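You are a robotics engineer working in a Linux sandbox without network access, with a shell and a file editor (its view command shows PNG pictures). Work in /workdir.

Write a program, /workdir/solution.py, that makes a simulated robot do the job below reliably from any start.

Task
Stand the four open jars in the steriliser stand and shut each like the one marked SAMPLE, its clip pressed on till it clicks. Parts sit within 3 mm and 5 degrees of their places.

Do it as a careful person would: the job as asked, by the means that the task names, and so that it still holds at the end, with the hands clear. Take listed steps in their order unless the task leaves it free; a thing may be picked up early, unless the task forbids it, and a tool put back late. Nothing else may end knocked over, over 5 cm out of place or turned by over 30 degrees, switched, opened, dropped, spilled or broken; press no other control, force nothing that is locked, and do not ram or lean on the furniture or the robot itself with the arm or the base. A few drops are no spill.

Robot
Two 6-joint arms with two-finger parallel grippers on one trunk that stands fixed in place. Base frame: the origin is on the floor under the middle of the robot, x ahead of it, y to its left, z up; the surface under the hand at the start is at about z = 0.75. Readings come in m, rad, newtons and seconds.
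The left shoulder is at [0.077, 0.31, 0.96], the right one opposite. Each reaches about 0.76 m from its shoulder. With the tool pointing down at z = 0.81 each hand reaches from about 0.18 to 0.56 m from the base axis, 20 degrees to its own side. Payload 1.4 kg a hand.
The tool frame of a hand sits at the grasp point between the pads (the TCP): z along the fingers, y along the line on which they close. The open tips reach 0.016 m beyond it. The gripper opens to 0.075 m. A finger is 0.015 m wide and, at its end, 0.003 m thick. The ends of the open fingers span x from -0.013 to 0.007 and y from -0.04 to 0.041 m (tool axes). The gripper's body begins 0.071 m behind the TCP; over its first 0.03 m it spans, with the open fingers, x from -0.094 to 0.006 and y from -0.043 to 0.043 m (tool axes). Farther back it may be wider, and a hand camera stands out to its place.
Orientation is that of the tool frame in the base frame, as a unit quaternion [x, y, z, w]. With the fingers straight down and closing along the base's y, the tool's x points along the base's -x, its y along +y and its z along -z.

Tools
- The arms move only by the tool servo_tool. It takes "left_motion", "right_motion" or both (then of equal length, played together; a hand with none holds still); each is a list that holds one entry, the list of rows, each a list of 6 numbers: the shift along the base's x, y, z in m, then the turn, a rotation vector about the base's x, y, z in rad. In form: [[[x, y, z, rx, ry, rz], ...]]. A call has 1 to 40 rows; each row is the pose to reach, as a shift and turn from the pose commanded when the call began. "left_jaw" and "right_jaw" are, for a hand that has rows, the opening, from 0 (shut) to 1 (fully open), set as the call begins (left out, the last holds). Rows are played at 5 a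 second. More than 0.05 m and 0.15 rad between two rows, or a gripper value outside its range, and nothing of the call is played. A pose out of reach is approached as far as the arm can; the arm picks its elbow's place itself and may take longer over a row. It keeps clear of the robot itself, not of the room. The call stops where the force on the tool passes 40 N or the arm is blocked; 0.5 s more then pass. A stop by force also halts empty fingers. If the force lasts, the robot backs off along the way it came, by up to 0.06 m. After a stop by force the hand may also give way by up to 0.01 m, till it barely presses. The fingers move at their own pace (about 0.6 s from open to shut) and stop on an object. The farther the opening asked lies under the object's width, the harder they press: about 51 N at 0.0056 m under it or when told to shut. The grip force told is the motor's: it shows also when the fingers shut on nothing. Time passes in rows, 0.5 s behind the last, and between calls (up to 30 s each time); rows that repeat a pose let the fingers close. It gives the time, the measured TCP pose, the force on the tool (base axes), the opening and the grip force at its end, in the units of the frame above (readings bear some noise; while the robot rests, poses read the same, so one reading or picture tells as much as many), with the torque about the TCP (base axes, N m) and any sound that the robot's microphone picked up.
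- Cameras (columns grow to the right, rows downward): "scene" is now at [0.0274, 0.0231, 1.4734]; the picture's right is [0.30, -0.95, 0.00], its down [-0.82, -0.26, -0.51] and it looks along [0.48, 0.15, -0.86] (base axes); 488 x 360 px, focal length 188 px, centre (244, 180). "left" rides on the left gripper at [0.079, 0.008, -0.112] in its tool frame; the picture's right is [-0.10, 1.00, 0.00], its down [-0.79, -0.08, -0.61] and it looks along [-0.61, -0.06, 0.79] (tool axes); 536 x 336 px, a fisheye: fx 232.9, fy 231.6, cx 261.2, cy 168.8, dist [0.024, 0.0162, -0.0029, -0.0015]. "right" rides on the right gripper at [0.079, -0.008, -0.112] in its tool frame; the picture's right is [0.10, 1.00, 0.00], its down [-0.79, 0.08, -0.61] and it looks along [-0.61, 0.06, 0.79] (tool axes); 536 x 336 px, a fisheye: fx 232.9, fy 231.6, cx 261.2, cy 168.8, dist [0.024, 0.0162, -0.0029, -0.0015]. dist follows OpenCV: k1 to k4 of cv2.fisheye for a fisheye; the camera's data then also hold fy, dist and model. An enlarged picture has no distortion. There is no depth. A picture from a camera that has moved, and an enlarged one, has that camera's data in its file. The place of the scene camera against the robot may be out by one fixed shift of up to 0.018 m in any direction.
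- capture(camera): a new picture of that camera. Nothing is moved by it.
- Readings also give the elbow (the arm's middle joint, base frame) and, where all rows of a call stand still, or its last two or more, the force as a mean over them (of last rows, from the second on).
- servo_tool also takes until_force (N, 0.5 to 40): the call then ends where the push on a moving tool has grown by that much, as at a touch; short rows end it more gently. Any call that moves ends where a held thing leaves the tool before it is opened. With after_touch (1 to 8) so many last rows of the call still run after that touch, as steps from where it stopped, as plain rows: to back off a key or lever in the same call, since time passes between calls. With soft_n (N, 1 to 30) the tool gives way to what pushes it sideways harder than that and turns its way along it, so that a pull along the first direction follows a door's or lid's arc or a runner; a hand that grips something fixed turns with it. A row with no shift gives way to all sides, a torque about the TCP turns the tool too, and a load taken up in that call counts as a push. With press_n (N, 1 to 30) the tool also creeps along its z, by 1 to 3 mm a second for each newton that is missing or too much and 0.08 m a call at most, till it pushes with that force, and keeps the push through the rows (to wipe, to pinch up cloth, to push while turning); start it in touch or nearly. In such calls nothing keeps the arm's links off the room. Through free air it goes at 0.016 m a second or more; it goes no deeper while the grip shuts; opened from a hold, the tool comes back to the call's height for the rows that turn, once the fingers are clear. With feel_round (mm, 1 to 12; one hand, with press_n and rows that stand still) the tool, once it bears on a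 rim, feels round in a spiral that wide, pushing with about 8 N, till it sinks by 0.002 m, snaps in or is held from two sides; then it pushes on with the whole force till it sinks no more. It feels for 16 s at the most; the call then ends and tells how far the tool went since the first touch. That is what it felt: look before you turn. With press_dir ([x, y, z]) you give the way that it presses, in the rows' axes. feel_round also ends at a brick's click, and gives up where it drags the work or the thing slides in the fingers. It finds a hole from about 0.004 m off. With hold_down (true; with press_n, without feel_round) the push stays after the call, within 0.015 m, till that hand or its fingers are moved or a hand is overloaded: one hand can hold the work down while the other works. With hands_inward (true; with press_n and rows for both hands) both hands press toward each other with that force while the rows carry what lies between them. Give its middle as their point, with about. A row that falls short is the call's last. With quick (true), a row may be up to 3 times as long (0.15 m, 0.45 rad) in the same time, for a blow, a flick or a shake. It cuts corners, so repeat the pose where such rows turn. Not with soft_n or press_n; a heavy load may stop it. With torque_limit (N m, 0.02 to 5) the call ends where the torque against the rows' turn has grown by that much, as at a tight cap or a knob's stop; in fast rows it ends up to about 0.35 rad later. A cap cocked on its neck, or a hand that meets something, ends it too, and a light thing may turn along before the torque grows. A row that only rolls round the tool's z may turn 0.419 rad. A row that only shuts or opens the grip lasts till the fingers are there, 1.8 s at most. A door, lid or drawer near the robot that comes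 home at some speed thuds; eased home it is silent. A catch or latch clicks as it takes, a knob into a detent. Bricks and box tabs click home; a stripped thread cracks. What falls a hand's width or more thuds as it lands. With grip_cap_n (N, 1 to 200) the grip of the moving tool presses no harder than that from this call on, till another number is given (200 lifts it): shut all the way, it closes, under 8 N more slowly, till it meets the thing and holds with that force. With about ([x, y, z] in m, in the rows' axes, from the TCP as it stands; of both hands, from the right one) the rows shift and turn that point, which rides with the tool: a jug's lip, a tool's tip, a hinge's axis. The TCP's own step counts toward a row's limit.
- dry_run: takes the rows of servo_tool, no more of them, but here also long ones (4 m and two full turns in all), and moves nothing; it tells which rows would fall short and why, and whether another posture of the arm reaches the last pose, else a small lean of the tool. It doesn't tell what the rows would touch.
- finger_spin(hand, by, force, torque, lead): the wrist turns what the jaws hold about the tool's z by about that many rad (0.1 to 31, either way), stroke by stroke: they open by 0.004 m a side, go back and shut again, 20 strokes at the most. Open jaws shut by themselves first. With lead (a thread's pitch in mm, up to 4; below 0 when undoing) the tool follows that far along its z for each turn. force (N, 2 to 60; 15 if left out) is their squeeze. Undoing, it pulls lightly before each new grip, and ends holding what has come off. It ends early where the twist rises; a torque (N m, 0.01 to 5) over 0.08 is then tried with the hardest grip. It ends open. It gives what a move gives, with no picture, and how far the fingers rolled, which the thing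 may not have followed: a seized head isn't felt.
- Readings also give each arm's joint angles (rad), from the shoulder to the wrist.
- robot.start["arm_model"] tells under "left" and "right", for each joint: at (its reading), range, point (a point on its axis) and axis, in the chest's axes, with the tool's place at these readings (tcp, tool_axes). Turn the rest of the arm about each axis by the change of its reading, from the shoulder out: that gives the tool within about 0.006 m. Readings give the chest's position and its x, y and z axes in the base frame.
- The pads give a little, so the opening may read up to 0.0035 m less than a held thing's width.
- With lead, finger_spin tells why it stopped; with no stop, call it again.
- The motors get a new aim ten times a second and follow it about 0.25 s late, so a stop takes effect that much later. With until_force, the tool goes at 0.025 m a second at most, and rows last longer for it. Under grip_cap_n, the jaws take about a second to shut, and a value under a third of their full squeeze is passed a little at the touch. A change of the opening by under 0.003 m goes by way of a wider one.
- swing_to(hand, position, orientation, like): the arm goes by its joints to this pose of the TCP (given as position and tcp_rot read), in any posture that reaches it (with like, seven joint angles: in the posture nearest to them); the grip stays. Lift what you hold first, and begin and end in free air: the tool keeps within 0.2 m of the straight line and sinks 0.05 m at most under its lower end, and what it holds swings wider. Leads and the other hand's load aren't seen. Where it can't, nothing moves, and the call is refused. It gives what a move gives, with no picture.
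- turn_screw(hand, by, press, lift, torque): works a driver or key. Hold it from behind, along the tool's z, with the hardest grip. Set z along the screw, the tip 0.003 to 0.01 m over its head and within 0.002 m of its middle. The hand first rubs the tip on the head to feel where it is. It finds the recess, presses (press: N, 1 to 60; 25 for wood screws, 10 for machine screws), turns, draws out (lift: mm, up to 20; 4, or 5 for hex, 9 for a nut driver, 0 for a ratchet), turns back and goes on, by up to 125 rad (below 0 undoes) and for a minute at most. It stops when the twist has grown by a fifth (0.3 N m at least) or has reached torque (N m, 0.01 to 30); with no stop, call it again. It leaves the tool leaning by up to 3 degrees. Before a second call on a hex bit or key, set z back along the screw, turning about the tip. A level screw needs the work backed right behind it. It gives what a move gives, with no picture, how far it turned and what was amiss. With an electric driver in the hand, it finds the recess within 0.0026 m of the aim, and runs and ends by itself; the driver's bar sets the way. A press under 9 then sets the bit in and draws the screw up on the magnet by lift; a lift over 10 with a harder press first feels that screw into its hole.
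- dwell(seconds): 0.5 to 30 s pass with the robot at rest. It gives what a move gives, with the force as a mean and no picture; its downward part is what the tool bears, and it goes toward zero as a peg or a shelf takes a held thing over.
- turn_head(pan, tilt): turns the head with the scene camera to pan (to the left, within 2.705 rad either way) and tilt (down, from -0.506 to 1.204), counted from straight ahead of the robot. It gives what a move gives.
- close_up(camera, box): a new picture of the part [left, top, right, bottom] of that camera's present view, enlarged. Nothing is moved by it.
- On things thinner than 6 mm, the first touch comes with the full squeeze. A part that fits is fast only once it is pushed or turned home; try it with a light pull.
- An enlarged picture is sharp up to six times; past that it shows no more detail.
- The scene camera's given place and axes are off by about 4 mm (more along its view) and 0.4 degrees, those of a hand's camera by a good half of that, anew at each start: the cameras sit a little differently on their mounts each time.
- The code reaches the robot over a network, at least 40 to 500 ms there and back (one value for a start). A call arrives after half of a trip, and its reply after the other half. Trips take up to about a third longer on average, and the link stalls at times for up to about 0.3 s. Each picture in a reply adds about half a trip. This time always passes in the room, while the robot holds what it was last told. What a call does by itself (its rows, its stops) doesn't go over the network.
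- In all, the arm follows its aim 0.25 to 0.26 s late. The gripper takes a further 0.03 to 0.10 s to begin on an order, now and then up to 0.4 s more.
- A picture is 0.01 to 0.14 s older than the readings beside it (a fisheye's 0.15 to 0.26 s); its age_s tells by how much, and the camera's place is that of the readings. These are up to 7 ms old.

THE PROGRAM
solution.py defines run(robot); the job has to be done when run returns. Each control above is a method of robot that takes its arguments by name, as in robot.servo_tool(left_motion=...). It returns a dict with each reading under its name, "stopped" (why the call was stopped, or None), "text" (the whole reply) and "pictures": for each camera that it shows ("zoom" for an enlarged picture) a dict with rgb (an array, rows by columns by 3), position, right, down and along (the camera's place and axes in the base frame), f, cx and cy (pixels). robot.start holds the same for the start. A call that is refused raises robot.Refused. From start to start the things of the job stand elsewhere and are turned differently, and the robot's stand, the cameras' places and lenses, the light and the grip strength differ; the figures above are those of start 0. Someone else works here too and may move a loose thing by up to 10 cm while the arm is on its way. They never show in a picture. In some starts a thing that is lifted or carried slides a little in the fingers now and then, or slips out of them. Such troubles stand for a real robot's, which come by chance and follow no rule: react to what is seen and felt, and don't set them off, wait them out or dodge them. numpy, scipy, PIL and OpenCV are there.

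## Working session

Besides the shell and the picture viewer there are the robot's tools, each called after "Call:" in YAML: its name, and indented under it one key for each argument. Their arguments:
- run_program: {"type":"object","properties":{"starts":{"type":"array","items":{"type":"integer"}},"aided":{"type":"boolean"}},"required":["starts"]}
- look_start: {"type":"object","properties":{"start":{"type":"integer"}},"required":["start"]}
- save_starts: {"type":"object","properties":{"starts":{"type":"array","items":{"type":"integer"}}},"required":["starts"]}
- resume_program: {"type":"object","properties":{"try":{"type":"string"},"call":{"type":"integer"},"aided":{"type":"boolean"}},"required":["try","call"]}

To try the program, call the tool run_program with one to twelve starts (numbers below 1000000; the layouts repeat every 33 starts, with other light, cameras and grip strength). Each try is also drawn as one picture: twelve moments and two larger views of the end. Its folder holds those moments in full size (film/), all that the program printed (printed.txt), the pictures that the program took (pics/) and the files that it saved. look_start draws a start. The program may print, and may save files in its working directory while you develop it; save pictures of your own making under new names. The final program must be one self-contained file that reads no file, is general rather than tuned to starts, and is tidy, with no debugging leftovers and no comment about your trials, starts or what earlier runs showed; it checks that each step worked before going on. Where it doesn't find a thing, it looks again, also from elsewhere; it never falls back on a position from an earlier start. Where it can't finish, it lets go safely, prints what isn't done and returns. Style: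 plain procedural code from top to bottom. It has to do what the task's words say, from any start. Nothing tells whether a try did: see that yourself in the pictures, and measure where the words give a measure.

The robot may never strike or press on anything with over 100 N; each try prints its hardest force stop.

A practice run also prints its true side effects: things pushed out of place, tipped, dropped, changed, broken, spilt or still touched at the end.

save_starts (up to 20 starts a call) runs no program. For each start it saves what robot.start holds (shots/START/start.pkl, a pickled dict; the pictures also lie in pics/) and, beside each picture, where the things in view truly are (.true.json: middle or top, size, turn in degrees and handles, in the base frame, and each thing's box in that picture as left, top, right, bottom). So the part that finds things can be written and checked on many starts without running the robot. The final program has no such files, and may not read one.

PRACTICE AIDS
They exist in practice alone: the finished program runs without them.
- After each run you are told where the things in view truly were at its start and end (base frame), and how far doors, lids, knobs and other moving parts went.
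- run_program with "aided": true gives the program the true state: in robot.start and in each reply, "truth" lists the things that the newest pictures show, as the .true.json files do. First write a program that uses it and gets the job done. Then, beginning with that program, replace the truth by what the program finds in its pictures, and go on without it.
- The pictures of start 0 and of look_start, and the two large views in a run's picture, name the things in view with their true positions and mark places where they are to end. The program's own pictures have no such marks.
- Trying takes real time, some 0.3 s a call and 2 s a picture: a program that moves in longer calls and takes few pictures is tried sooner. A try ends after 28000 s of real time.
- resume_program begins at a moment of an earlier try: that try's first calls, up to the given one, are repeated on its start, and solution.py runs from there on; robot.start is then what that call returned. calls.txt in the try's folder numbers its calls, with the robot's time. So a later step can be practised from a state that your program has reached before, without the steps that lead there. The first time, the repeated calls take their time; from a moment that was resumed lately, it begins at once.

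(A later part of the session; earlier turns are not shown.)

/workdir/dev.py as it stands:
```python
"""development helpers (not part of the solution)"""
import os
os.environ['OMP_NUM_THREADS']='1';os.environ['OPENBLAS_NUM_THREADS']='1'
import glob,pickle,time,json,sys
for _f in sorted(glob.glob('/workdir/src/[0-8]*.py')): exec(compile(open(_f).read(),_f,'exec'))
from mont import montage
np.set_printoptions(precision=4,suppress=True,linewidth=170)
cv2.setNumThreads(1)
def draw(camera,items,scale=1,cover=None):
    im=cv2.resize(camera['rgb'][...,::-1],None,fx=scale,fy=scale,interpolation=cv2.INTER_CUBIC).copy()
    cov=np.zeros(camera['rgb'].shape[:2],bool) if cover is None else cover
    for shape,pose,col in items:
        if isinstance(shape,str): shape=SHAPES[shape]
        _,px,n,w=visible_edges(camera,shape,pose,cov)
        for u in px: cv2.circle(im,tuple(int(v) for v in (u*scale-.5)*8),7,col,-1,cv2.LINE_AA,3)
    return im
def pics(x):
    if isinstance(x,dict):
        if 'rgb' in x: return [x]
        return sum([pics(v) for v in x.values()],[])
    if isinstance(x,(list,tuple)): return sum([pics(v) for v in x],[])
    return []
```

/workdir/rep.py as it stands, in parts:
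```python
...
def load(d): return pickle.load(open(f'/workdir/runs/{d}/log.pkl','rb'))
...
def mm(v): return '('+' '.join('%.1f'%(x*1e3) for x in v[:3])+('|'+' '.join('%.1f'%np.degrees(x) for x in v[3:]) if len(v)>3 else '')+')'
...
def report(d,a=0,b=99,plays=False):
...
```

```bash
cd /workdir && cat src/50_space.py exp/dbg.py; python3 rep.py 033_start148 1 4 | cut -c1-260
```

```text
# ---------------------------------------------------------------- free space

TABLE, BOARD, PLATE = 0.75, 0.762, 0.765
CELL, CLEARANCE = 0.002, 0.035
MAP_X, MAP_Y = np.arange(0.0, 0.9, CELL), np.arange(-0.7, 0.8, CELL)
# Sections of a finger in the tool frame: z, x of its back, and its thickness.
FINGER = np.array([(0.015, -0.006, 0.003), (0.0, -0.018, 0.007), (-0.02, -0.037, 0.012),
                   (-0.04, -0.06, 0.022), (-0.056, -0.096, 0.03)])
FINGER_FRONT = 0.006


def finger_points(opening, side):
    levels = np.r_[FINGER[0, 0], 0.008, np.arange(0, -0.057, -0.014)]
    backs, thicknesses = (np.interp(-levels, -FINGER[:, 0], FINGER[:, k]) for k in (1, 2))
    return np.array([(x, side * (opening / 2 + y), z) for z, back, thickness in zip(levels, backs, thicknesses)
                     for x in np.linspace(back, FINGER_FRONT, 3) for y in (0, thickness)])


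def hand_points(opening):
    """Points on the fingers, the palm, the wrist and the camera, in the tool frame."""
    palm = [(x, y, -0.062) for x in (-0.094, -0.069, -0.044, -0.019, 0.006) for y in (-0.045, -0.015, 0.015, 0.045)]
    body = [(x, y, -0.088) for x in (-0.094, -0.069, -0.044, -0.019, 0.006) for y in (-0.043, 0.043)]
    wrist = [(-0.044 + x, y, z) for x, y in ((-0.031, 0), (0, -0.031), (0, 0.031), (0.031, -0.02), (0.031, 0.02))
             for z in (-0.115, -0.15, -0.24)]
    camera = [(x, y, z) for x, z in ((0.068, -0.118), (0.085, -0.1), (0.11, -0.118)) for y in (-0.024, 0, 0.024)]
    return np.r_[finger_points(opening, 1), finger_points(opening, -1), palm, body, wrist, camera]


def cells_of(points):
    cells = np.rint((points[..., :2] - [MAP_X[0], MAP_Y[0]]) / CELL).astype(int)
    return np.clip(cells, 0, [len(MAP_X) - 1, len(MAP_Y) - 1])


def height_at(heights, points):
    cells = cells_of(points)
    return heights[cells[..., 0], cells[..., 1]]


def add_block(heights, points):
    """Raise the height map to the top of these points, all over their outline."""
    block = np.zeros_like(heights)
    cv2.fillConvexPoly(block, cv2.convexHull(cells_of(points)[:, ::-1].astype(np.int32)), points[:, 2].max())
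    np.maximum(heights, block, out=heights)


def widened(heights, margin):
    size = 2 * round(margin / CELL) + 1
    return cv2.dilate(heights, cv2.getStructuringElement(cv2.MORPH_ELLIPSE, (size, size)))


def travel(robot, arm, goal, heights, load=np.zeros((0, 3)), opening=None):
    """Rise, cross over everything in the height map and come down at the goal joints; False if that fails."""
    line = np.linspace(arm["joints"], goal, int(np.abs(goal - arm["joints"]).max() / 0.05) + 2)
    poses = np.array([tool_pose(arm, joints) for joints in line])
    points = moved(poses, np.r_[hand_points(FULL_OPENING), load])
    climb = (height_at(widened(heights, 0.034), points) + CLEARANCE - points[..., 2]).max(axis=1)
    poses[:, 2, 3] = np.maximum(poses[:, 2, 3], (poses[:, 2, 3] + climb).max())
    path = np.clip(joints_for(arm, poses, STRETCHED), JOINT_LOW, JOINT_HIGH)
    if np.abs(path[0] - arm["joints"]).max() > 0.01 and not play(robot, arm, legs_between(arm, arm["joints"], path[0])):
        return False
    if not play(robot, arm, leg(arm, arm["command"], path, 6), opening):
        return False
    anchor(robot, arm, arm["command"])
    return arrive(robot, arm, goal)


def park(robot, arm, heights):
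    """Take the hand to the side, out of the scene camera's view and the other arm's way."""
    pose = shift(0.18, 0.48 * arm["side"], 1.0) @ turn("z", arm["side"]) @ DOWN
    for _ in range(4):
        if np.linalg.norm(step_between(tool_pose(arm), pose)[:3]) < 0.05:
            break
        travel(robot, arm, joints_for(arm, pose[None])[0], heights)




# ======== development harness
import pickle,copy,traceback,time as _time,base64,zlib
LOG=[];KEEP=[];_N=[0];_T=[0.0];LIMIT={'moves':30}
def _slim(x):
    if isinstance(x,dict):
        if 'rgb' in x: return {k:(np.zeros(v.shape[:2]+(0,),np.uint8) if k=='rgb' else _slim(v)) for k,v in x.items() if k!='log'}
        return {k:_slim(v) for k,v in x.items() if k!='both'}
    if isinstance(x,list): return [_slim(v) for v in x]
    return copy.deepcopy(x)
def note(tag,**k): LOG.append(dict(k,tag=tag,n=_N[0],t=_T[0]))
def _flush(): pickle.dump(LOG,open('log.pkl','wb'))
class _Done(Exception): pass
class _Spy:
    def __init__(s,r): s.r=r;s.start=r.start;s.Refused=r.Refused
    def __getattr__(s,name):
        def f(**k):
            _N[0]+=1;rep=getattr(s.r,name)(**k)
            if 'time_s' in rep: _T[0]=rep['time_s']
            if name=='close_up' and rep.get('truth'): note('truth',truth=rep['truth'])
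            if name not in('close_up','capture'):
                txt=rep['text'];snd=[l for l in txt.split('\n') if any(w in l.lower() for w in('sound','click','thud','heard','crack'))]
                note('call',name=name,stopped=rep['stopped'],snd=snd,text=txt if rep['stopped'] or snd else None,r={q:rep[q] for q in rep if 'force' in q or 'width' in q})
            return rep
        return f
_close_up=close_up
def close_up(*a):
    c=_close_up(*a);c['n']=_N[0];c['name']=a[1]
    if a[1]!='scene': note('pic',cam={k:v for k,v in c.items() if k!='rgb'},png=cv2.imencode('.jpg',c['rgb'][...,::-1],[cv2.IMWRITE_JPEG_QUALITY,98,cv2.IMWRITE_JPEG_SAMPLING_FACTOR,cv2.IMWRITE_JPEG_SAMPLING_FACTOR_444])[1])
    return c
_overview=overview
def overview(*a):
    c=_overview(*a);note('view',cam={k:v for k,v in c.items() if k!='rgb'},png=cv2.imencode('.jpg',c['rgb'][...,::-1].astype(np.uint8),[cv2.IMWRITE_JPEG_QUALITY,97,cv2.IMWRITE_JPEG_SAMPLING_FACTOR,cv2.IMWRITE_JPEG_SAMPLING_FACTOR_444])[1]);return c
_fit_shape=fit_shape
def fit_shape(camera,shape,guess,frame,spread,cover=None):
    pose,s=_fit_shape(camera,shape,guess,frame,spread,cover)
    if camera.get('name','scene')!='scene':
        kind=[k for k in SHAPES if SHAPES[k] is shape]
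        note('fit',pic=camera['n'],campose=camera['pose'],kind=kind[0] if kind else None,shape=None if kind else shape.astype(np.float32),guess=guess,frame=frame,spread=spread,pose=pose,support=s,by=traceback.extract_stack()[-2].name,cover=None if cover is None else zlib.compress(np.packbits(cover).tobytes()))
    return pose,s
_play=play
def play(robot,arm,rows,opening=None):
    r=_play(robot,arm,rows,opening)
    note('play',arm=arm['name'],by=traceback.extract_stack()[-2].name,rows=len(rows),tip=tip_pose(arm),joints=arm['joints'].copy(),lag=arm['command']-arm['joints'],opening=arm['opening'],load=arm['load']);return r
_creep=creep
def creep(robot,arm,target,*a,**k):
    note('creep',target=target,tol=a,start=step_between(tip_pose(arm),target));m=_creep(robot,arm,target,*a,**k);note('crept',miss=step_between(tip_pose(arm),target));return m
_take=take
def take(*a):
    r=_take(*a);note('took',ok=r,opening=a[2]['opening']);return r
_put=put
def put(*a):
    r=_put(*a);note('put',ok=r,pose=a[3]['pose'],off=min([(np.linalg.inv(a[1]['stand'])@a[3]['pose'])[:3,3]-[*c,SEATS[a[3]['kind']]] for c in CUP_PLACES],key=np.linalg.norm));return r
def _tap(name):
    f=globals()[name]
    def g(*a,**k):
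        note('in',f=name);r=f(*a,**k);note('out',f=name,r=r);return r
    globals()[name]=g
for _f in ('square_up','search','lower','press_home','clip_offset','push','calibrate'): _tap(_f)
_anchor=anchor
def anchor(robot,arm,joints):
    j=arm['joints'].copy();by=traceback.extract_stack()[-2].name;_anchor(robot,arm,joints)
    note('anchor',by=by,command=joints.copy(),joints=j,after=arm['joints'].copy())
    if by=='play': note('out',f='anchor',r=None)
_sbh=stand_by_holes
def stand_by_holes(c,st):
    r=_sbh(c,st);note('holes',pic=c['n'],step=None if r is None else step_between(st,r));return r
_next_move=next_move
def next_move(arms,world):
    note('state',state=pickle.dumps(_slim([arms,world])));_flush();KEEP[:]=arms,world
    if LIMIT['moves']<=0: raise _Done()
    LIMIT['moves']-=1
    t=_time.process_time();m=_next_move(arms,world)
    if m: note('move',kind=m['thing']['kind'],arm=m['arm']['name'],pose=m['thing']['pose'].copy(),goal=m['goal'],final=m['stack'] is not None,cost=m['cost'],hold=m['hold']['tools'][0],cpu=_time.process_time()-t)
    return m
_run=run
def main(robot): _run(robot)
def run(robot):
    try: main(_Spy(robot))
    except _Done: pass
    except Exception: print(traceback.format_exc()[-900:])
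    finally:
        if KEEP: note('state',state=pickle.dumps(_slim(KEEP)))
        _flush()

#1 n200 t393 jar left 25° [347. 209. 762.]->[473. -47. 765.] SEAT cost 1.3 cpu 0
  fit205 refit jar 0.47 (-0.1 1.1 -1.7|0.5 -0.4 -1.1)
  creep (-0.9 -0.7 -43.8) (-1.1 0.6 -9.3) (0.2 0.4 -0.5) rot [-0.1 -0.7  0. ]
  took True 56.8
  holes 215 (0.2 -0.5 2.5|-0.1 -0.2 -0.0)
  fit215 held_part jar 0.52 (0.6 -0.4 0.0|-0.4 -0.6 -0.1)
  creep (1.5 -0.8 -14.1) (1.2 -0.0 -1.0) (0.3 0.2 -1.3) rot [ 1.4  1.4 -0.2]
  creep (0.3 0.2 -22.8) (-0.6 0.6 -10.8) (-1.1 0.7 -1.9) (0.5 0.2 2.2) rot [ 0.7  0.4 -0.5]
  creep (0.5 0.2 -1.8) (0.5 0.1 -1.3) (-1.1 1.4 -1.6) rot [ 0.9  0.7 -0.6]
   lower True
  holes 228 (-0.9 -1.3 0.6|-0.1 -0.2 -0.2)
  fit228 stack_foot None 0.44 (0.5 0.5 0.4|0.0 0.0 0.0)
  fit228 refit jar 0.44 (-0.1 0.1 0.1|0.0 0.0 0.4)
  put True (473.1 -46.0 765.6) (0.3 0.6 0.6)

#2 n238 t465 jar left 10° [219. 174. 762.]->[377. -43. 765.] SEAT cost 0.3 cpu 0
  fit243 refit jar 0.44 (-1.2 -0.2 -0.2|-0.1 0.7 0.0)
  took False 74.8

#3 n253 t491 jar left 52° [170. 172. 887.]->[377. -43. 765.] SEAT cost 6.2 cpu 18
   anchor None
  took False 74.8

#4 n267 t526 jar left 52° [170. 172. 887.]->[377. -43. 765.] SEAT cost 6.3 cpu 15
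   anchor None
  took False 74.8
```

```bash
cd /workdir && cat t43.py t42.py | head -60; python3 t43.py 033_start148 238 268 | cut -c1-220; python3 t42.py 033_start148 238 268 | cut -c1-200; ls runs/033_start148 | head -20
```

```text
"""t43 RUN n0 n1 : plays in a range"""
src=open('rep.py').read().split("if sys.argv[1:2]")[0];exec(src)
L=load(sys.argv[1]);a,b=int(sys.argv[2]),int(sys.argv[3]);F={}
for e in L:
    if e['tag']=='call': F=e['r']
    if e['tag']=='play' and a<=e['n']<=b and e['by']!='hand_view': print(e['n'],e['by'],e['rows'],mm(e['tip'][:3,3]),e['joints'].round(3),(e['lag']*1e3).round().astype(int),'w%.1f'%(e['opening']*1e3),e['load'],F.get(e['arm']+'_contact_force'))
"""t42 RUN [nmin nmax [name]]: when did things truly move"""
from rep import *
L=load(sys.argv[1]);lo,hi=(int(sys.argv[2]),int(sys.argv[3])) if len(sys.argv)>2 else (0,9999)
nm=sys.argv[4] if len(sys.argv)>4 else ''
last={};k=-1
for e in L:
    if e['tag']=='move':
        k+=1
        if lo<=e['n']<=hi: print('#',k,e['n'],e['kind'],e['arm'])
    if e['tag']=='truth':
        for t in e['truth']:
            key=t['name'];p=np.array(t['centre']);y=t['yaw']
            c=[q for q in last.get(key,[]) if np.linalg.norm(q[0]-p)<.0012 and abs((q[1]-y+180)%360-180)<2 and q[2]==t['tilt']]
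            if not c:
                if key in last and lo<=e['n']<=hi and e['n']>12 and nm in key: print('  ',e['n'],key.split()[-1],p,y,t['tilt'])
                last.setdefault(key,[]).append((p,y,t['tilt']))
239 travel 18 (215.6 173.5 919.3) [-0.627 -0.29   2.311  0.884  0.087  0.344] [ -7 -15  20 -27  17  15] w74.8 0.0 [5.7, -1.4, 3.2]
241 arrive 16 (215.6 174.2 868.3) [-0.629 -0.208  2.464  0.658  0.094  0.347] [ 10  10  15 -22 -18  13] w74.8 0.0 [0.2, -1.9, 3.7]
244 travel 10 (216.2 175.6 967.3) [-0.621 -0.305  2.129  1.093  0.092  0.346] [ -7 -24 -17  20   0   6] w74.8 0.0 [-0.1, -1.6, -4.9]
245 travel 18 (178.8 479.8 1000.0) [ 0.915 -0.011  1.763  1.437  0.016  0.12 ] [ 10  13 -16  16 -21 -16] w74.8 0.0 [-2.6, -7.0, -5.4]
247 arrive 15 (180.5 480.7 1000.5) [ 0.916 -0.011  1.761  1.432  0.009  0.12 ] [  9  15  16 -19 -21  13] w74.8 0.0 [0.4, -0.2, 3.3]
254 travel 13 (168.9 252.3 979.9) [ 0.52  -0.686  2.421  1.397 -0.484  0.901] [-48 -61  56  29 -73 100] w74.8 0.0 [0.6, 4.2, 2.9]
257 arrive 16 (170.9 254.9 969.8) [ 0.531 -0.677  2.458  1.35  -0.487  0.878] [ 2  0 -4  5  0  0] w74.8 0.0 [0.2, -0.4, -0.9]
258 travel 8 (170.1 254.0 978.8) [ 0.527 -0.677  2.422  1.387 -0.487  0.88 ] [  4   7 -26  26  -2  -3] w74.8 0.0 [-1.8, 0.2, -4.8]
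259 travel 12 (177.8 475.1 999.7) [ 0.915 -0.022  1.777  1.441  0.003  0.12 ] [ 10  26 -29  10  21 -17] w74.8 0.0 [-3.4, -7.5, -4.9]
261 arrive 15 (179.7 479.7 1000.6) [ 0.916 -0.017  1.766  1.432  0.009  0.122] [  9  22  12 -18 -22  10] w74.8 0.0 [0.9, -0.8, 4.3]
268 travel 13 (170.0 246.7 981.7) [ 0.482 -0.696  2.422  1.389 -0.492  0.946] [ -9 -48  53  37 -66  53] w74.8 0.0 [1.3, 5.8, 3.2]
# 2 238 jar left
# 3 253 jar left
# 4 267 jar left
calls.txt
film
film.png
log.pkl
pics
printed.txt
solution.py
```

```bash
cd /workdir && cat src/65_survey.py
```

```text
# ---------------------------------------------------------------- finding things

SURVEY_FOCAL = 800
WORK_MIDDLE = np.array([0.43, 0.1, BOARD])
BOARD_HALF = (0.165, 0.43)
RACK_TOP = BOARD + 0.014
EVERY_YAW = np.radians(np.arange(0, 360, 15))
QUARTERS = np.array([turn("z", yaw) for yaw in EVERY_YAW[::6]])
# The ways a thing can rest: its turn from upright, the height of its landmark, the yaws that differ,
# and by how many steps its coloured patch may then be off the landmark.
RESTS = {
    "sample": [(0, 0.113, EVERY_YAW[:12], 0)],
    "clip": [(0, 0.036, EVERY_YAW[:12], 0), (np.pi / 2, 0.008, EVERY_YAW, 0), (np.pi, 0.006, EVERY_YAW[:12], 0)],
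    "ring": [(0, 0.0015, EVERY_YAW, 0), (0.44, 0.014, EVERY_YAW, 1)],
    "lid": [(0, 0.008, [0], 0), (0.42, 0.014, [0, np.pi], 0)],
    "jar": [(0, 0.036, [0], 4), (np.radians(88), 0.028, EVERY_YAW, 1)],
}
# The landmark is the middle of a thing's coloured patch: its height in the thing, and the patch's radii.
LANDMARKS = {"sample": (0.0897, 0, 0.008), "clip": (0.036, 0, 0.008), "ring": (0.0015, 0.022, 0.029),
             "lid": (0.008, 0, 0.024), "jar": (0.036, 0, 0.028)}
LEAST_COLOUR = {"sample": 0.12, "clip": 0.04, "ring": 0.12, "lid": 0.3, "jar": 0.12}
LEAST_SUPPORT = {"sample": 0.38, "clip": 0.5, "ring": 0.62, "lid": 0.35, "jar": 0.48}


def overview(robot, scene):
    """One sharp picture of the whole work area, put together from six enlarged ones."""
    size = np.array(scene["rgb"].shape[1::-1])
    half = size / 2 * scene["f"] / SURVEY_FOCAL
    middle = project(scene, WORK_MIDDLE)
    tiles = [close_up(robot, "scene", scene, scene["pose"], middle + half * [i, j] * 0.98, half)
             for i in (-2, 0, 2) for j in (-1, 1)]
    return stitched(tiles)


def stitched(tiles):
    """One camera from enlarged pictures that share a pose and a focal length."""
    size = np.array(tiles[0]["rgb"].shape[1::-1])
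    centres = np.array([tile["centre"] / tile["f"] * SURVEY_FOCAL for tile in tiles])
    centre = centres.max(axis=0)
    width, height = np.ceil(centre - centres.min(axis=0) + size).astype(int)
    pixels = np.dstack(np.meshgrid(np.arange(width), np.arange(height))) + 0.5
    total, weights = np.zeros((height, width, 3)), np.zeros((height, width, 1))
    for tile in tiles:
        inside = (pixels - centre) / SURVEY_FOCAL * tile["f"] + tile["centre"]
        weight = np.maximum(np.minimum(inside, size - inside).min(axis=2, keepdims=True), 1e-3)
        total += sample(tile["rgb"], inside) * weight
        weights += weight
    return {"pose": tiles[0]["pose"], "f": SURVEY_FOCAL, "centre": centre, "rgb": (total / weights).astype(np.float32)}


def from_above(camera, image, height):
    """An image of the camera, laid out like the height map on the level at this height."""
    return sample(image.astype(np.float32), project(camera, level_grid(MAP_X, MAP_Y, height)))


def colour_masks(camera, cast):
    red, yellow = np.moveaxis(tints(camera) - cast, 2, 0)
    grey = cv2.GaussianBlur(camera["rgb"].astype(np.float32).mean(axis=2), (0, 0), 1)
    mottled = (np.hypot(*np.gradient(np.log(grey + 25))) > 0.04) & (red > 0.1)
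    knob = (red < -0.07) & (yellow < -0.17) & (red + yellow < -0.34)
    return {"sample": knob, "clip": knob, "ring": (red > 0.5) & (yellow > 0.3),
            "lid": (red < -0.04) & (np.abs(yellow - 0.09) < 0.13) & (grey < 225), "jar": (red > 0.4) | mottled}


def box_corners(half_x, half_y, low, high):
    return np.array([(x, y, z) for x in (-half_x, half_x) for y in (-half_y, half_y) for z in (low, high)])


ROBOT_SLAB = box_corners(0.17, 0.46, 0, 0.866)


def find_board(camera, stand):
    """The pose of the board's top: the rectangle that is least yellow against the table round it."""
    yellow, best = from_above(camera, tints(camera)[..., 1], BOARD), (-np.inf, None)
    offsets = level_grid(np.arange(-100, 101) * CELL, np.arange(-230, 231) * CELL, 0.0)
    for yaw in np.radians(np.arange(-4, 4.1, 0.5)):
        outside = (np.abs(moved(turn("z", -yaw), offsets)[..., :2]) - BOARD_HALF).max(axis=-1)
        scores = cv2.filter2D(yellow, -1, np.clip(outside / CELL, -1, 1) * (np.abs(outside) < 0.012))
        scores[np.abs(MAP_X - stand[0, 3]) > 0.15] = scores[:, np.abs(MAP_Y - stand[1, 3]) > 0.2] = -np.inf
        i, j = np.unravel_index(np.argmax(scores), scores.shape)
        best = max(best, (scores[i, j], shift(MAP_X[i], MAP_Y[j], BOARD) @ turn("z", yaw)), key=lambda pair: pair[0])
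    return best[1]


def silhouettes(camera, clouds):
    """The pixels that the hulls of these clouds of points hide."""
    cover = np.zeros(camera["rgb"].shape[:2], np.uint8)
    for points in clouds:
        cv2.fillConvexPoly(cover, cv2.convexHull(np.clip(project(camera, points), -9e3, 9e3).astype(np.int32)), 1)
    return cv2.dilate(cover, np.ones((5, 5))) > 0


def points_of(thing):
    return moved(thing["pose"], SHAPES[thing["kind"]][:, :3])


def landmark(thing):
    return moved(thing["pose"], [[0, 0, LANDMARKS[thing["kind"]][0]]])[0]


def is_among(thing, others, distance):
    return any(np.linalg.norm(landmark(thing) - landmark(other)) < distance
               for other in others if other["kind"] == thing["kind"])


def in_front(camera, clouds, point):
    """The clouds of points that stand nearer to the camera than this point."""
    foot = camera["pose"][:2, 3]
    return [cloud for cloud in clouds if np.linalg.norm(cloud[:, :2].mean(axis=0) - foot) < np.linalg.norm(point[:2] - foot)]


def patches(camera, mask, kind):
    """The pixels at which a mask looks most like the coloured patch of this kind, best first."""
    _, inner, outer = LANDMARKS[kind]
    level = BOARD + RESTS[kind][-1][1]
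    away = np.hypot(*np.mgrid[-15:16, -15:16]) * CELL
    kernel = ((away >= inner) & (away <= outer)).astype(np.float32)
    scores = cv2.filter2D(from_above(camera, np.pad(mask[1:-1, 1:-1], 1), level), -1, kernel / kernel.sum())
    scores = cv2.GaussianBlur(scores, (0, 0), 0.6 * (outer - inner) / CELL / 2)
    scores[(MAP_X < 0.17) | (MAP_X > 0.765)] = scores[:, np.abs(MAP_Y - WORK_MIDDLE[1]) > 0.6] = 0
    cells = np.argwhere((scores == widened(scores, 0.024)) & (scores > LEAST_COLOUR[kind]))
    cells = cells[np.argsort(-scores[tuple(cells.T)])][:9]
    return project(camera, np.c_[MAP_X[cells[:, 0]], MAP_Y[cells[:, 1]], np.full(len(cells), level)])


def refit(camera, thing, reach, cover, tilt=0.1):
    """The thing as the picture shows it, looked for within about this reach of where it is thought to be."""
    pose, support = fit_shape(camera, SHAPES[thing["kind"]], thing["pose"], shift(*landmark(thing)),
                              [reach, reach, reach * 0.7, tilt, tilt, 0.1], cover)
    return dict(thing, pose=pose, support=support)


def floor_under(camera, pixel, height, ground):
    """The level of the ground on which a landmark of this height rests, if the pixel shows it."""
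    levels = np.arange(0.86, TABLE - 0.002, -0.001)
    places = on_level(camera, np.tile(pixel, (len(levels), 1)), levels[:, None] + height)
    return levels[np.argmax(height_at(ground, places) >= levels - 0.0005)]


def slid(camera, thing, lift):
    """The thing moved along its line of sight till it is this much higher."""
    ray = camera["pose"][:3, 3] - landmark(thing)
    return dict(thing, pose=shift(*ray / ray[2] * lift) @ thing["pose"])


def recognise(camera, kind, pixel, grounds, cover):
    """The thing of this kind that best explains the picture round a coloured patch, on any of the grounds."""
    fits = []
    for tilt, height, yaws, count in RESTS[kind]:
        steps = np.arange(-count, count + 1) * (0.011 if tilt else 0.006)
        for floor in {floor_under(camera, pixel, height, ground) for ground in grounds}:
            place = on_level(camera, pixel[None], floor + height)[0]
            poses = [shift(*place + [x, y, 0]) @ turn("z", yaw) @ turn("y", tilt) @ shift(z=-LANDMARKS[kind][0])
                     for yaw in yaws for x, y in product(steps, steps)]
            poses.sort(key=lambda pose: -edge_support(camera, SHAPES[kind], pose, cover, slack=2.5))
            fits += [refit(camera, {"kind": kind, "pose": pose}, 0.004, cover) for pose in poses[:3]]
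    thing = max(fits, key=lambda thing: thing["support"])
    return slid(camera, thing, max(sunk_by(thing, grounds[0], 0.03), 0))


def rough_stand(camera):
    """A first guess at the stand's pose, from where the picture shows a regular grid of holes."""
    spots = find_holes(camera, shift(*WORK_MIDDLE[:2], PLATE), 0.33)
    if len(spots) < 30:
        return None
    distances, neighbours = cKDTree(spots).query(spots, 3)
    regular = (np.abs(distances[:, 1:] / HOLE_PITCH - 1) < 0.15).all(axis=1)
    if regular.sum() < 15:
        return None
    links = (spots[neighbours[regular, 1]] - spots[regular]) @ [1, 1j]
    return shift(*WORK_MIDDLE[:2] + np.median(spots[regular], axis=0), PLATE) @ turn("z", np.angle((links**4).sum()) / 4)


def level(pose, height):
    """The pose set upright at this height."""
    return shift(*pose[:2, 3], height) @ turn("z", np.arctan2(pose[1, 0], pose[0, 0]))


def first_look(robot):
    """The scene camera, the stand and the board, placed so that they agree; None if the stand doesn't show."""
    for pan in (0.0, 0.3, -0.3):
        robot.turn_head(pan=pan, tilt=1.03)
        scene = camera_of(robot.capture(camera="scene")["pictures"]["scene"])
        view = overview(robot, scene)
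        stand = rough_stand(view)
        seen = None if stand is None else sight_stand(scene_view(robot, scene, stand[:3, 3], 1100), stand)
        if seen is not None:
            stand = level(scene["pose"] @ np.linalg.inv(seen), PLATE)
            scene["pose"] = view["pose"] = stand @ seen
            return {"scene": scene, "cast": colour_cast(view, stand), "stand": stand, "board": find_board(view, stand),
                    "fixtures": {}, "things": [], "stacks": [[] for _ in CUP_PLACES], "disproved": [],
                    "lost": WORK_MIDDLE, "unfound": 0}
    return None


def follow_stand(world, view):
    """Note where the stand is now, and its stacks with it, for it is loose."""
    rough = rough_stand(view)
    seen = None if rough is None else sight_stand(view, rough)
    if seen is not None:
        stand = level(view["pose"] @ np.linalg.inv(seen), PLATE)
        stand = max((stand @ quarter for quarter in QUARTERS), key=lambda pose: pose[:3, 0] @ world["stand"][:3, 0])
        for part in sum(world["stacks"], []):
            part["pose"] = stand @ np.linalg.inv(world["stand"]) @ part["pose"]
        world["stand"] = stand


def ground_of(world, blocks=()):
    """The height map of the table, the board and the stand's plate, with these blocks on them."""
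    heights = np.full((len(MAP_X), len(MAP_Y)), TABLE, np.float32)
    for block in (moved(world["board"], box_corners(*BOARD_HALF, 0, 0)), moved(world["stand"], PLATE_SHAPE[:, :3]), *blocks):
        add_block(heights, block)
    return heights


def sunk_by(thing, ground, limit):
    """How far a thing would have to rise to rest on the ground; 0 if that is beyond the limit either way."""
    points = points_of(thing)
    depth = (-height_at(widened(-ground, 0.004), points) - points[:, 2]).max()
    return depth if abs(depth) < limit else 0.0


def heights_of(world, without=()):
    """The height map of everything that is known, but for these things."""
    blocks = [ROBOT_SLAB, *world["fixtures"].values()]
    for corner in world["stand"] @ QUARTERS:
        blocks += [moved(corner @ shift(*CUP_PLACES[0]), SHAPES["cup"][:, :3]),
                   moved(corner @ shift(x=0.103), box_corners(0.009, 0.024, 0, 0.04))]
    blocks += [points_of(thing) for thing in sum(world["stacks"], world["things"])
               if not any(thing is other for other in without)]
    return ground_of(world, blocks)


def grounds_of(world):
    """The height maps of what a loose thing may lie on: without the cups and their stacks, and with them."""
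    return ground_of(world, world["fixtures"].values()), heights_of(world, world["things"])


def loose_parts(world):
    return [thing for thing in world["things"] if thing["kind"] != "sample"]


def wanted(world, kind):
    """How many things of this kind are still to be found; one that the fingers missed twice doesn't count."""
    known = sum(thing["kind"] == kind and thing["missed"] < 2 for thing in sum(world["stacks"], world["things"]))
    return max((1 if kind == "sample" else len(CUP_PLACES)) - known, 0)


def note_fixtures(world, camera):
    """Take the block under the sample and the rack under a row of rings into the height map."""
    fixtures = world["fixtures"]
    for thing in world["things"]:
        if thing["kind"] == "sample":
            fixtures["block"] = moved(shift(*thing["pose"][:2, 3]), box_corners(0.042, 0.042, BOARD, 0.786))
    rings = [thing for thing in world["things"] if thing["kind"] == "ring"]
    if len(rings) > 2 and "rack" not in fixtures:
        racked = [slid(camera, ring, RACK_TOP - ring["pose"][2, 3]) for ring in rings]
        places = moved(np.linalg.inv(world["board"]), [landmark(ring) for ring in racked])
        in_row = np.abs(places[:, 1] - np.median(places[:, 1])) < 0.012
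        if in_row.sum() > 2:
            fixtures["rack"] = moved(world["board"] @ shift(y=np.median(places[:, 1])),
                                     box_corners(BOARD_HALF[0], 0.018, 0, RACK_TOP - BOARD))
            for index in np.flatnonzero(in_row):
                rings[index]["pose"] = racked[index]["pose"]


def find_things(world, camera, cast, hidden=()):
    """Add to the world the things that it lacks and the picture shows, but for what has been disproved."""
    masks = colour_masks(camera, cast)
    for kind in RESTS:
        if wanted(world, kind) > 0:
            known, fixtures = [*map(points_of, sum(world["stacks"], world["things"]))], world["fixtures"].values()
            mask = masks[kind] & ~silhouettes(camera, [*hidden, *known, *(fixtures if kind == "jar" else [])])
            grounds, found = grounds_of(world), []
            for pixel in patches(camera, mask, kind):
                cover = silhouettes(camera, [*hidden, *in_front(camera, known, on_level(camera, pixel[None], BOARD)[0])])
                found.append(recognise(camera, kind, pixel, grounds, cover))
            found.sort(key=lambda thing: -thing["support"] - 0.2 * mask[silhouettes(camera, [points_of(thing)])].mean())
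            for thing in found:
                new = not (is_among(thing, world["things"], 0.025) or is_among(thing, world["disproved"], 0.012))
                if wanted(world, kind) > 0 and thing["support"] > LEAST_SUPPORT[kind] and new:
                    world["things"].append(dict(thing, missed=0, doubtful=thing["support"] < LEAST_SUPPORT[kind] + 0.1))
            note_fixtures(world, camera)
```

```bash
cd /workdir && cat t55.py sh.py | head -70; python3 - <<'E'
from rep import *
L=load('033_start148')
for e in L:
    if 230<=e['n']<=256 and e['tag'] in('pic','view','fit','state','move'):
        print(e['n'],e['tag'],e.get('by'),e.get('kind'),e.get('support'),mm(e['pose'][:3,3]) if 'pose' in e else '')
    if 236<=e['n']<=250 and e['tag']=='truth':
        print(e['n'],[(t['name'][-6:],t['centre']) for t in e['truth'] if 'jar' in t['name']])
E
```

```text
from rep import *
exec(open('src/90_job.py').read())
def state(d,k):
    arms,w=pickle.loads([e for e in load(d) if e['tag']=='state'][k]['state'])
    for a in arms: a['both']=arms
    return arms,w
if __name__=='__main__':
    arms,w=state(sys.argv[1],int(sys.argv[2]))
    print(w['stand'][:3,3],np.degrees(np.arctan2(w['stand'][1,0],w['stand'][0,0])),w['board'][:3,3],[a['origin'] for a in arms],[a['offsets'] for a in arms])
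    for t in loose_parts(w):
        if t['pose'][0,3]>.62:
            print(t['kind'],t['pose'][:3,3],t['pose'][:3,2],will_be_shut_in(arms,w,t),taking_costs(arms,t,margins_of(heights_of(w,[t]))).min())
            if t['kind']=='lid':
                mg=margins_of(heights_of(w,[t]))
                xs=np.arange(.63,.72,.01);ys=np.arange(-.12,.2,.01)
                for x in xs[::-1]:
                    P=np.array([shift(x,y,t['pose'][2,3]) for y in ys[::-1]])
                    c=cost_table(arms,'lid',P,mg).min(axis=1)
                    print('%.2f'%x,' '.join('%2.0f'%v if np.isfinite(v) else ' .' for v in c))
                print('    ',' '.join('%2d'%abs(round(y*100)) for y in ys[::-1]))
                print(plan_pushing(arms,w,t) is not None)
"""sh.py RUN:pic,pic RUN:pic ... -> pics/m.png"""
src=open('rep.py').read().split("if sys.argv[1:2]")[0];exec(src)
ims=[]
for a in sys.argv[1:]:
    d,ns=a.split(':');plain=d.endswith('p');d=d.rstrip('p')
    for n in ns.split(','):
        show(d,[int(n)],'pics/_t.png',cols=1,scale=.66,plain=plain);ims.append(cv2.resize(cv2.imread('pics/_t.png'),(354,354)))
while len(ims)%min(4,len(ims)): ims.append(ims[0]*0)
c=min(4,len(ims));cv2.imwrite('pics/m.png',np.concatenate([np.concatenate(ims[i:i+c],1) for i in range(0,len(ims),c)]))
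236 [('le jar', [0.484, -0.047, 0.803]), ('ar lid', [0.221, -0.119, 0.769]), ('le jar', [0.229, 0.172, 0.799]), ('ar lid', [0.228, -0.324, 0.769]), ('le jar', [0.275, 0.038, 0.799]), ('ar lid', [0.376, -0.158, 0.769]), ('le jar', [0.486, 0.05, 0.803]), ('ar lid', [0.569, -0.169, 0.764])]
237 [('le jar', [0.484, -0.047, 0.803]), ('ar lid', [0.221, -0.119, 0.769]), ('le jar', [0.229, 0.172, 0.799]), ('ar lid', [0.228, -0.324, 0.769]), ('le jar', [0.275, 0.038, 0.799]), ('ar lid', [0.376, -0.158, 0.769]), ('le jar', [0.486, 0.05, 0.803]), ('ar lid', [0.569, -0.169, 0.764])]
238 [('le jar', [0.484, -0.047, 0.803]), ('ar lid', [0.221, -0.119, 0.769]), ('le jar', [0.229, 0.172, 0.799]), ('ar lid', [0.228, -0.324, 0.769]), ('le jar', [0.275, 0.038, 0.799]), ('ar lid', [0.376, -0.158, 0.769]), ('le jar', [0.486, 0.05, 0.803]), ('ar lid', [0.569, -0.169, 0.764])]
238 view None None None 
238 state None None None 
238 move None jar None (219.4 174.1 762.2)
243 [('le jar', [0.484, -0.047, 0.803]), ('ar lid', [0.221, -0.119, 0.769]), ('le jar', [0.229, 0.172, 0.799]), ('ar lid', [0.228, -0.324, 0.769]), ('le jar', [0.275, 0.038, 0.799]), ('ar lid', [0.376, -0.158, 0.769]), ('le jar', [0.486, 0.05, 0.803]), ('ar lid', [0.569, -0.169, 0.764])]
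243 pic None None None 
243 fit refit jar 0.44146005737513083 (218.2 173.9 762.0)
243 fit refit jar 0.4398794481226293 (218.2 173.9 762.0)
243 fit refit jar 0.4405458963644275 (218.2 173.9 762.0)
243 fit refit jar 0.4403871547193833 (218.1 173.9 762.0)
243 fit refit jar 0.20375481812897966 (207.7 178.1 761.4)
243 fit refit jar 0.16225749176073487 (130.7 207.8 860.5)
243 fit refit jar 0.1879778856350171 (177.7 175.7 861.4)
243 fit refit jar 0.19517084823012043 (175.3 204.4 859.3)
243 fit refit jar 0.24086167902334044 (191.1 180.5 786.3)
243 fit refit jar 0.22968067928124258 (177.8 177.2 787.1)
243 fit refit jar 0.2438099793948092 (193.9 188.4 784.1)
243 fit refit jar 0.560814771517954 (169.9 172.4 887.2)
243 fit refit jar 0.2469328175475535 (145.8 173.6 885.4)
243 fit refit jar 0.3704797008585883 (170.1 231.9 888.0)
248 [('le jar', [0.484, -0.047, 0.803]), ('ar lid', [0.221, -0.119, 0.769]), ('le jar', [0.229, 0.172, 0.799]), ('ar lid', [0.228, -0.324, 0.769]), ('le jar', [0.275, 0.038, 0.799]), ('ar lid', [0.376, -0.158, 0.769]), ('le jar', [0.486, 0.05, 0.803]), ('ar lid', [0.569, -0.169, 0.764])]
249 [('le jar', [0.484, -0.047, 0.803]), ('ar lid', [0.221, -0.119, 0.769]), ('le jar', [0.229, 0.172, 0.799]), ('ar lid', [0.228, -0.324, 0.769]), ('le jar', [0.275, 0.038, 0.799]), ('ar lid', [0.376, -0.158, 0.769]), ('le jar', [0.486, 0.05, 0.803]), ('ar lid', [0.569, -0.169, 0.764])]
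250 [('le jar', [0.484, -0.047, 0.803]), ('ar lid', [0.221, -0.119, 0.769]), ('le jar', [0.229, 0.172, 0.799]), ('ar lid', [0.228, -0.324, 0.769]), ('le jar', [0.275, 0.038, 0.799]), ('ar lid', [0.376, -0.158, 0.769]), ('le jar', [0.486, 0.05, 0.803]), ('ar lid', [0.569, -0.169, 0.764])]
253 view None None None 
253 state None None None 
253 move None jar None (169.9 172.4 887.2)
```

```bash
cd /workdir && for a in "135 0" "150 3" "132 2" "147 1" "149 1"; do set -- $a; python3 - $1 $2 <<'E' | cut -c1-200
import sys
src=open('rep.py').read().split("if sys.argv[1:2]")[0];exec(src)
report('033_start'+sys.argv[1],int(sys.argv[2]),int(sys.argv[2]),plays=True)
E
done
```

```text
  play 1 travel 15 (180.7 481.9 1001.3) [ 12. -18.  14.  23. -12.  12.] w75.0 0.0
  play 3 arrive 15 (179.9 480.6 1000.4) [  7.  16.  14. -21. -20.  17.] w75.0 0.0
  play 4 travel 16 (177.7 -479.6 1001.1) [-15. -21.  17. -22.  16.  18.] w75.0 0.0
  play 6 arrive 15 (179.8 -480.9 1000.3) [ 11.  15.  15. -22. -19.  15.] w75.0 0.0
  play 16 travel 19 (355.8 136.6 934.3) [ -5.  17. -20. -24.  18.   7.] w75.0 0.0
  play 18 arrive 15 (359.1 139.4 930.1) [ 10.  19.  17. -27. -24.  14.] w75.0 0.0
  play 19 hand_view 1 (359.2 139.4 930.0) [  9.  18.  17. -27. -22.  14.] w75.0 0.0
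  fit20 mount_by_fingertips None 0.93 (-3.0 -2.1 0.5|0.0 0.0 0.0)
  play 21 hand_view 1 (359.1 139.5 929.9) [  9.  18.  16. -27. -23.  13.] w75.0 0.0
  play 23 travel 8 (371.3 137.7 941.2) [  0. -29. -20.  21.  -5.   2.] w75.0 0.0
  play 24 travel 14 (287.4 63.5 942.8) [ -6. -23.  16. -22.  24.  20.] w75.0 0.0
  play 26 arrive 15 (288.6 65.5 932.8) [  7.  18.  11. -21. -21.  13.] w75.0 0.0
  play 27 hand_view 1 (288.6 65.5 932.6) [  7.  18.  10. -20. -21.  13.] w75.0 0.0
  play 29 travel 8 (288.1 66.4 942.9) [ -1. -23. -22.  23.  -3.   3.] w75.0 0.0
  play 30 travel 21 (381.9 246.2 941.1) [  8.  -1.  15. -26. -25. -20.] w75.0 0.0
  play 32 arrive 15 (382.7 246.4 927.7) [  6.  16.  16. -24. -21.  11.] w75.0 0.0
  play 33 hand_view 1 (382.6 246.2 927.7) [  6.  16.  16. -24. -19.  11.] w75.0 0.0
  play 35 travel 8 (383.2 245.1 947.8) [  1. -21. -23.  24.  -3.  -1.] w75.0 0.0
  play 36 travel 20 (357.1 27.5 947.1) [ -7.  26. -24.  24.  23.  16.] w75.0 0.0
  play 38 arrive 15 (358.8 29.1 929.9) [  6.  26.  11. -20. -19.  14.] w75.0 0.0
  play 39 hand_view 1 (358.7 29.1 929.0) [  6.  26.   8. -17. -19.  14.] w75.0 0.0
  play 41 travel 8 (358.9 28.9 936.5) [ -0. -10. -17.  19.  -4.   1.] w75.0 0.0
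  play 42 travel 18 (456.8 206.0 938.1) [  7.  -4.   5.  -1.  -9. -18.] w75.0 0.0
  play 44 arrive 15 (455.5 205.3 932.1) [  8.  25.  15. -21. -22.  15.] w75.0 0.0
  play 45 hand_view 1 (455.5 205.3 931.9) [  8.  25.  14. -20. -22.  13.] w75.0 0.0
   calibrate True
  play 47 travel 8 (455.9 205.1 937.2) [ -1.  -7. -14.  16.  -4.   1.] w75.0 0.0
  play 48 travel 25 (179.8 482.4 1000.8) [  9. -15.  14.  22. -21.   9.] w75.0 0.0
  play 50 arrive 15 (179.9 479.7 1000.6) [  9.  15.  17. -26. -23.  13.] w75.0 0.0
  play 51 travel 25 (335.3 12.4 935.0) [ 10.  23. -22. -20.  12.  17.] w75.0 0.0
  play 53 arrive 15 (337.0 15.0 930.2) [  7.  25.  13. -23. -14.  17.] w75.0 0.0
  play 54 hand_view 1 (337.1 15.0 930.1) [  7.  24.  13. -23. -13.  16.] w75.0 0.0
  fit55 mount_by_fingertips None 0.85 (0.7 -0.3 -4.0|0.0 0.0 0.0)
  play 56 hand_view 1 (337.0 15.0 930.0) [  7.  24.  13. -23. -13.  16.] w75.0 0.0
  play 58 travel 8 (347.7 18.4 936.8) [  3. -23. -26.  29.  -2.   2.] w75.0 0.0
  play 59 travel 16 (325.3 148.3 939.1) [ 10.  30. -25.  26. -17. -18.] w75.0 0.0
  play 61 arrive 15 (323.6 146.2 929.0) [  9.  19.  20. -32. -17.  20.] w75.0 0.0
  play 62 hand_view 1 (323.5 146.2 928.9) [  9.  19.  20. -32. -17.  20.] w75.0 0.0
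  play 64 travel 8 (324.3 146.5 935.8) [  1.  21. -23.  24.   1.   1.] w75.0 0.0
  play 65 travel 11 (293.2 -40.0 940.1) [ -9. -21.  16. -27.  16.  16.] w75.0 0.0
  play 67 arrive 15 (294.2 -40.4 931.9) [  8.  18.  19. -28. -16.  14.] w75.0 0.0
  play 68 hand_view 1 (294.2 -40.4 931.8) [  8.  18.  19. -27. -16.  14.] w75.0 0.0
  play 70 travel 8 (293.1 -41.3 935.0) [  2. -22. -25.  24.  -1.   3.] w75.0 0.0
  play 71 travel 13 (420.1 -52.0 933.1) [ -8.  22. -27. -19.  19.  19.] w75.0 0.0
  play 73 arrive 15 (422.9 -51.9 931.0) [ 10.  21.  18. -29. -15.  17.] w75.0 0.0
  play 74 hand_view 1 (422.9 -51.5 931.0) [  9.  21.  18. -27. -14.  17.] w75.0 0.0
  play 76 travel 8 (423.3 -51.4 939.8) [  2. -25. -25.  29.   0.   4.] w75.0 0.0
  play 77 travel 10 (477.1 10.8 937.2) [  8.  32. -32.  35.  -5.  19.] w75.0 0.0
  play 79 arrive 15 (475.8 9.0 929.4) [ 10.  28.  12. -27. -18.  14.] w75.0 0.0
  play 80 hand_view 1 (475.9 9.2 929.2) [ 10.  28.  11. -25. -18.  12.] w75.0 0.0
   calibrate True
  play 82 travel 8 (477.3 9.4 938.8) [  3.  20. -23.  24.  -1.   1.] w75.0 0.0
  play 83 travel 28 (180.5 -481.5 1000.4) [ -6. -18.  14.  21. -16. -18.] w75.0 0.0
  play 85 arrive 15 (180.7 -480.7 1000.5) [ 10.  16.  16. -23. -20.  11.] w75.0 0.0

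#0 n91 t163 jar left 5° [253. 287. 762.]->[466.  60. 765.] SEAT cost 0.1 cpu 4
  play 92 travel 15 (248.9 284.8 917.2) [-11. -13.  16. -25.  22.  14.] w75.0 0.0
   anchor None
  play 95 arrive 16 (251.8 285.3 899.8) [-1.  0.  0.  0.  1.  0.] w75.0 0.0
  took False 75.0
  play 96 travel 8 (251.3 285.1 914.9) [ -1. -17. -22.  23.  -2.  -1.] w75.0 0.0
  play 97 travel 16 (177.9 480.7 998.4) [  6.  18. -24.  23. -18. -11.] w75.0 0.0
  play 99 arrive 15 (179.7 480.7 999.9) [  6.  12.  18. -25. -23.  15.] w75.0 0.0

#3 n200 t424 jar left 0° [225. 237. 762.]->[364. 154. 765.] SEAT cost 0.0 cpu 0
  play 201 travel 18 (217.9 236.8 916.9) [ -9. -10.  12. -15.  19.  15.] w74.9 0.0
   anchor None
  play 204 arrive 16 (218.9 235.6 906.8) [-1.  0. -1.  1.  2. -0.] w74.9 0.0
  took False 74.9
  play 205 travel 8 (218.1 235.7 915.0) [ -1. -19. -20.  22.  -2.   4.] w74.9 0.0
  play 206 travel 18 (180.6 479.6 998.6) [ 11.  13. -18.  21.  -7. -17.] w74.9 0.0
  play 208 arrive 15 (180.0 479.2 999.6) [ 10.  16.  13. -23. -24.  15.] w74.9 0.0

#2 n175 t380 jar left 10° [274. 338. 762.]->[504. 216. 765.] SEAT cost 0.2 cpu 0
  play 176 travel 16 (271.7 336.3 917.4) [-12. -16.  12. -23.   8. -13.] w75.0 0.0
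  play 178 arrive 16 (271.3 337.6 869.1) [  5.  15.  14. -25. -20.  18.] w75.0 0.0
  play 179 hand_view 1 (271.3 337.6 869.0) [  6.  15.  13. -24. -20.  18.] w75.0 0.0
  fit180 refit jar 0.13 (4.7 2.8 1.0|-1.6 -2.2 -0.2)
  took False 75.0
  play 181 travel 9 (271.1 337.0 916.0) [  1. -15. -25.  24.  -3.   3.] w75.0 0.0
  play 182 travel 16 (179.8 480.6 998.7) [ 11.  16. -22.  24. -13.  13.] w75.0 0.0
  play 184 arrive 15 (180.5 480.1 999.8) [  8.  17.  12. -20. -21.  16.] w75.0 0.0

#1 n138 t264 jar left 5° [271. 292. 762.]->[520. 257. 765.] SEAT cost 0.1 cpu 0
  play 139 travel 15 (268.2 289.9 917.7) [-10. -23.  21. -29.  20.  10.] w74.8 0.0
  play 141 arrive 16 (269.2 292.2 869.2) [ 10.  14.  16. -24. -22.  13.] w74.8 0.0
  play 142 hand_view 1 (269.1 292.1 869.0) [ 10.  13.  16. -23. -21.  13.] w74.8 0.0
  fit143 refit jar 0.19 (-0.7 5.1 -0.2|-2.2 2.0 -0.1)
  took False 74.8
  play 144 travel 9 (268.9 292.5 914.3) [  0. -20. -24.  26.  -3.   2.] w74.8 0.0
  play 145 travel 15 (178.3 481.0 998.2) [  6.  17. -25.  25. -18. -13.] w74.8 0.0
  play 147 arrive 15 (180.0 480.9 1000.6) [  8.  17.  16. -21. -21.  18.] w74.8 0.0

#1 n131 t268 jar left 0° [433. 320. 762.]->[452.  97. 765.] SEAT cost 0.0 cpu 0
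  play 132 travel 16 (429.4 316.0 915.2) [ -4.  26. -23.  18.  14. -18.] w74.9 0.0
  play 134 arrive 15 (432.7 319.1 869.5) [  9.  25.  13. -14. -18.  16.] w74.9 0.0
  play 135 hand_view 1 (432.9 319.2 869.3) [  8.  25.  13. -13. -17.  16.] w74.9 0.0
  fit136 refit jar 0.15 (0.8 0.7 1.8|7.5 0.7 -0.2)
  took False 74.9
  play 137 travel 8 (428.9 319.1 885.1) [  2. -37. -20.  15.  -3.   1.] w74.9 0.0
  play 138 travel 16 (178.6 480.4 1000.9) [  9. -24.  19.  17. -15.   9.] w74.9 0.0
  play 140 arrive 15 (180.5 480.1 1000.2) [ 10.  16.  17. -17. -19.  12.] w74.9 0.0
```

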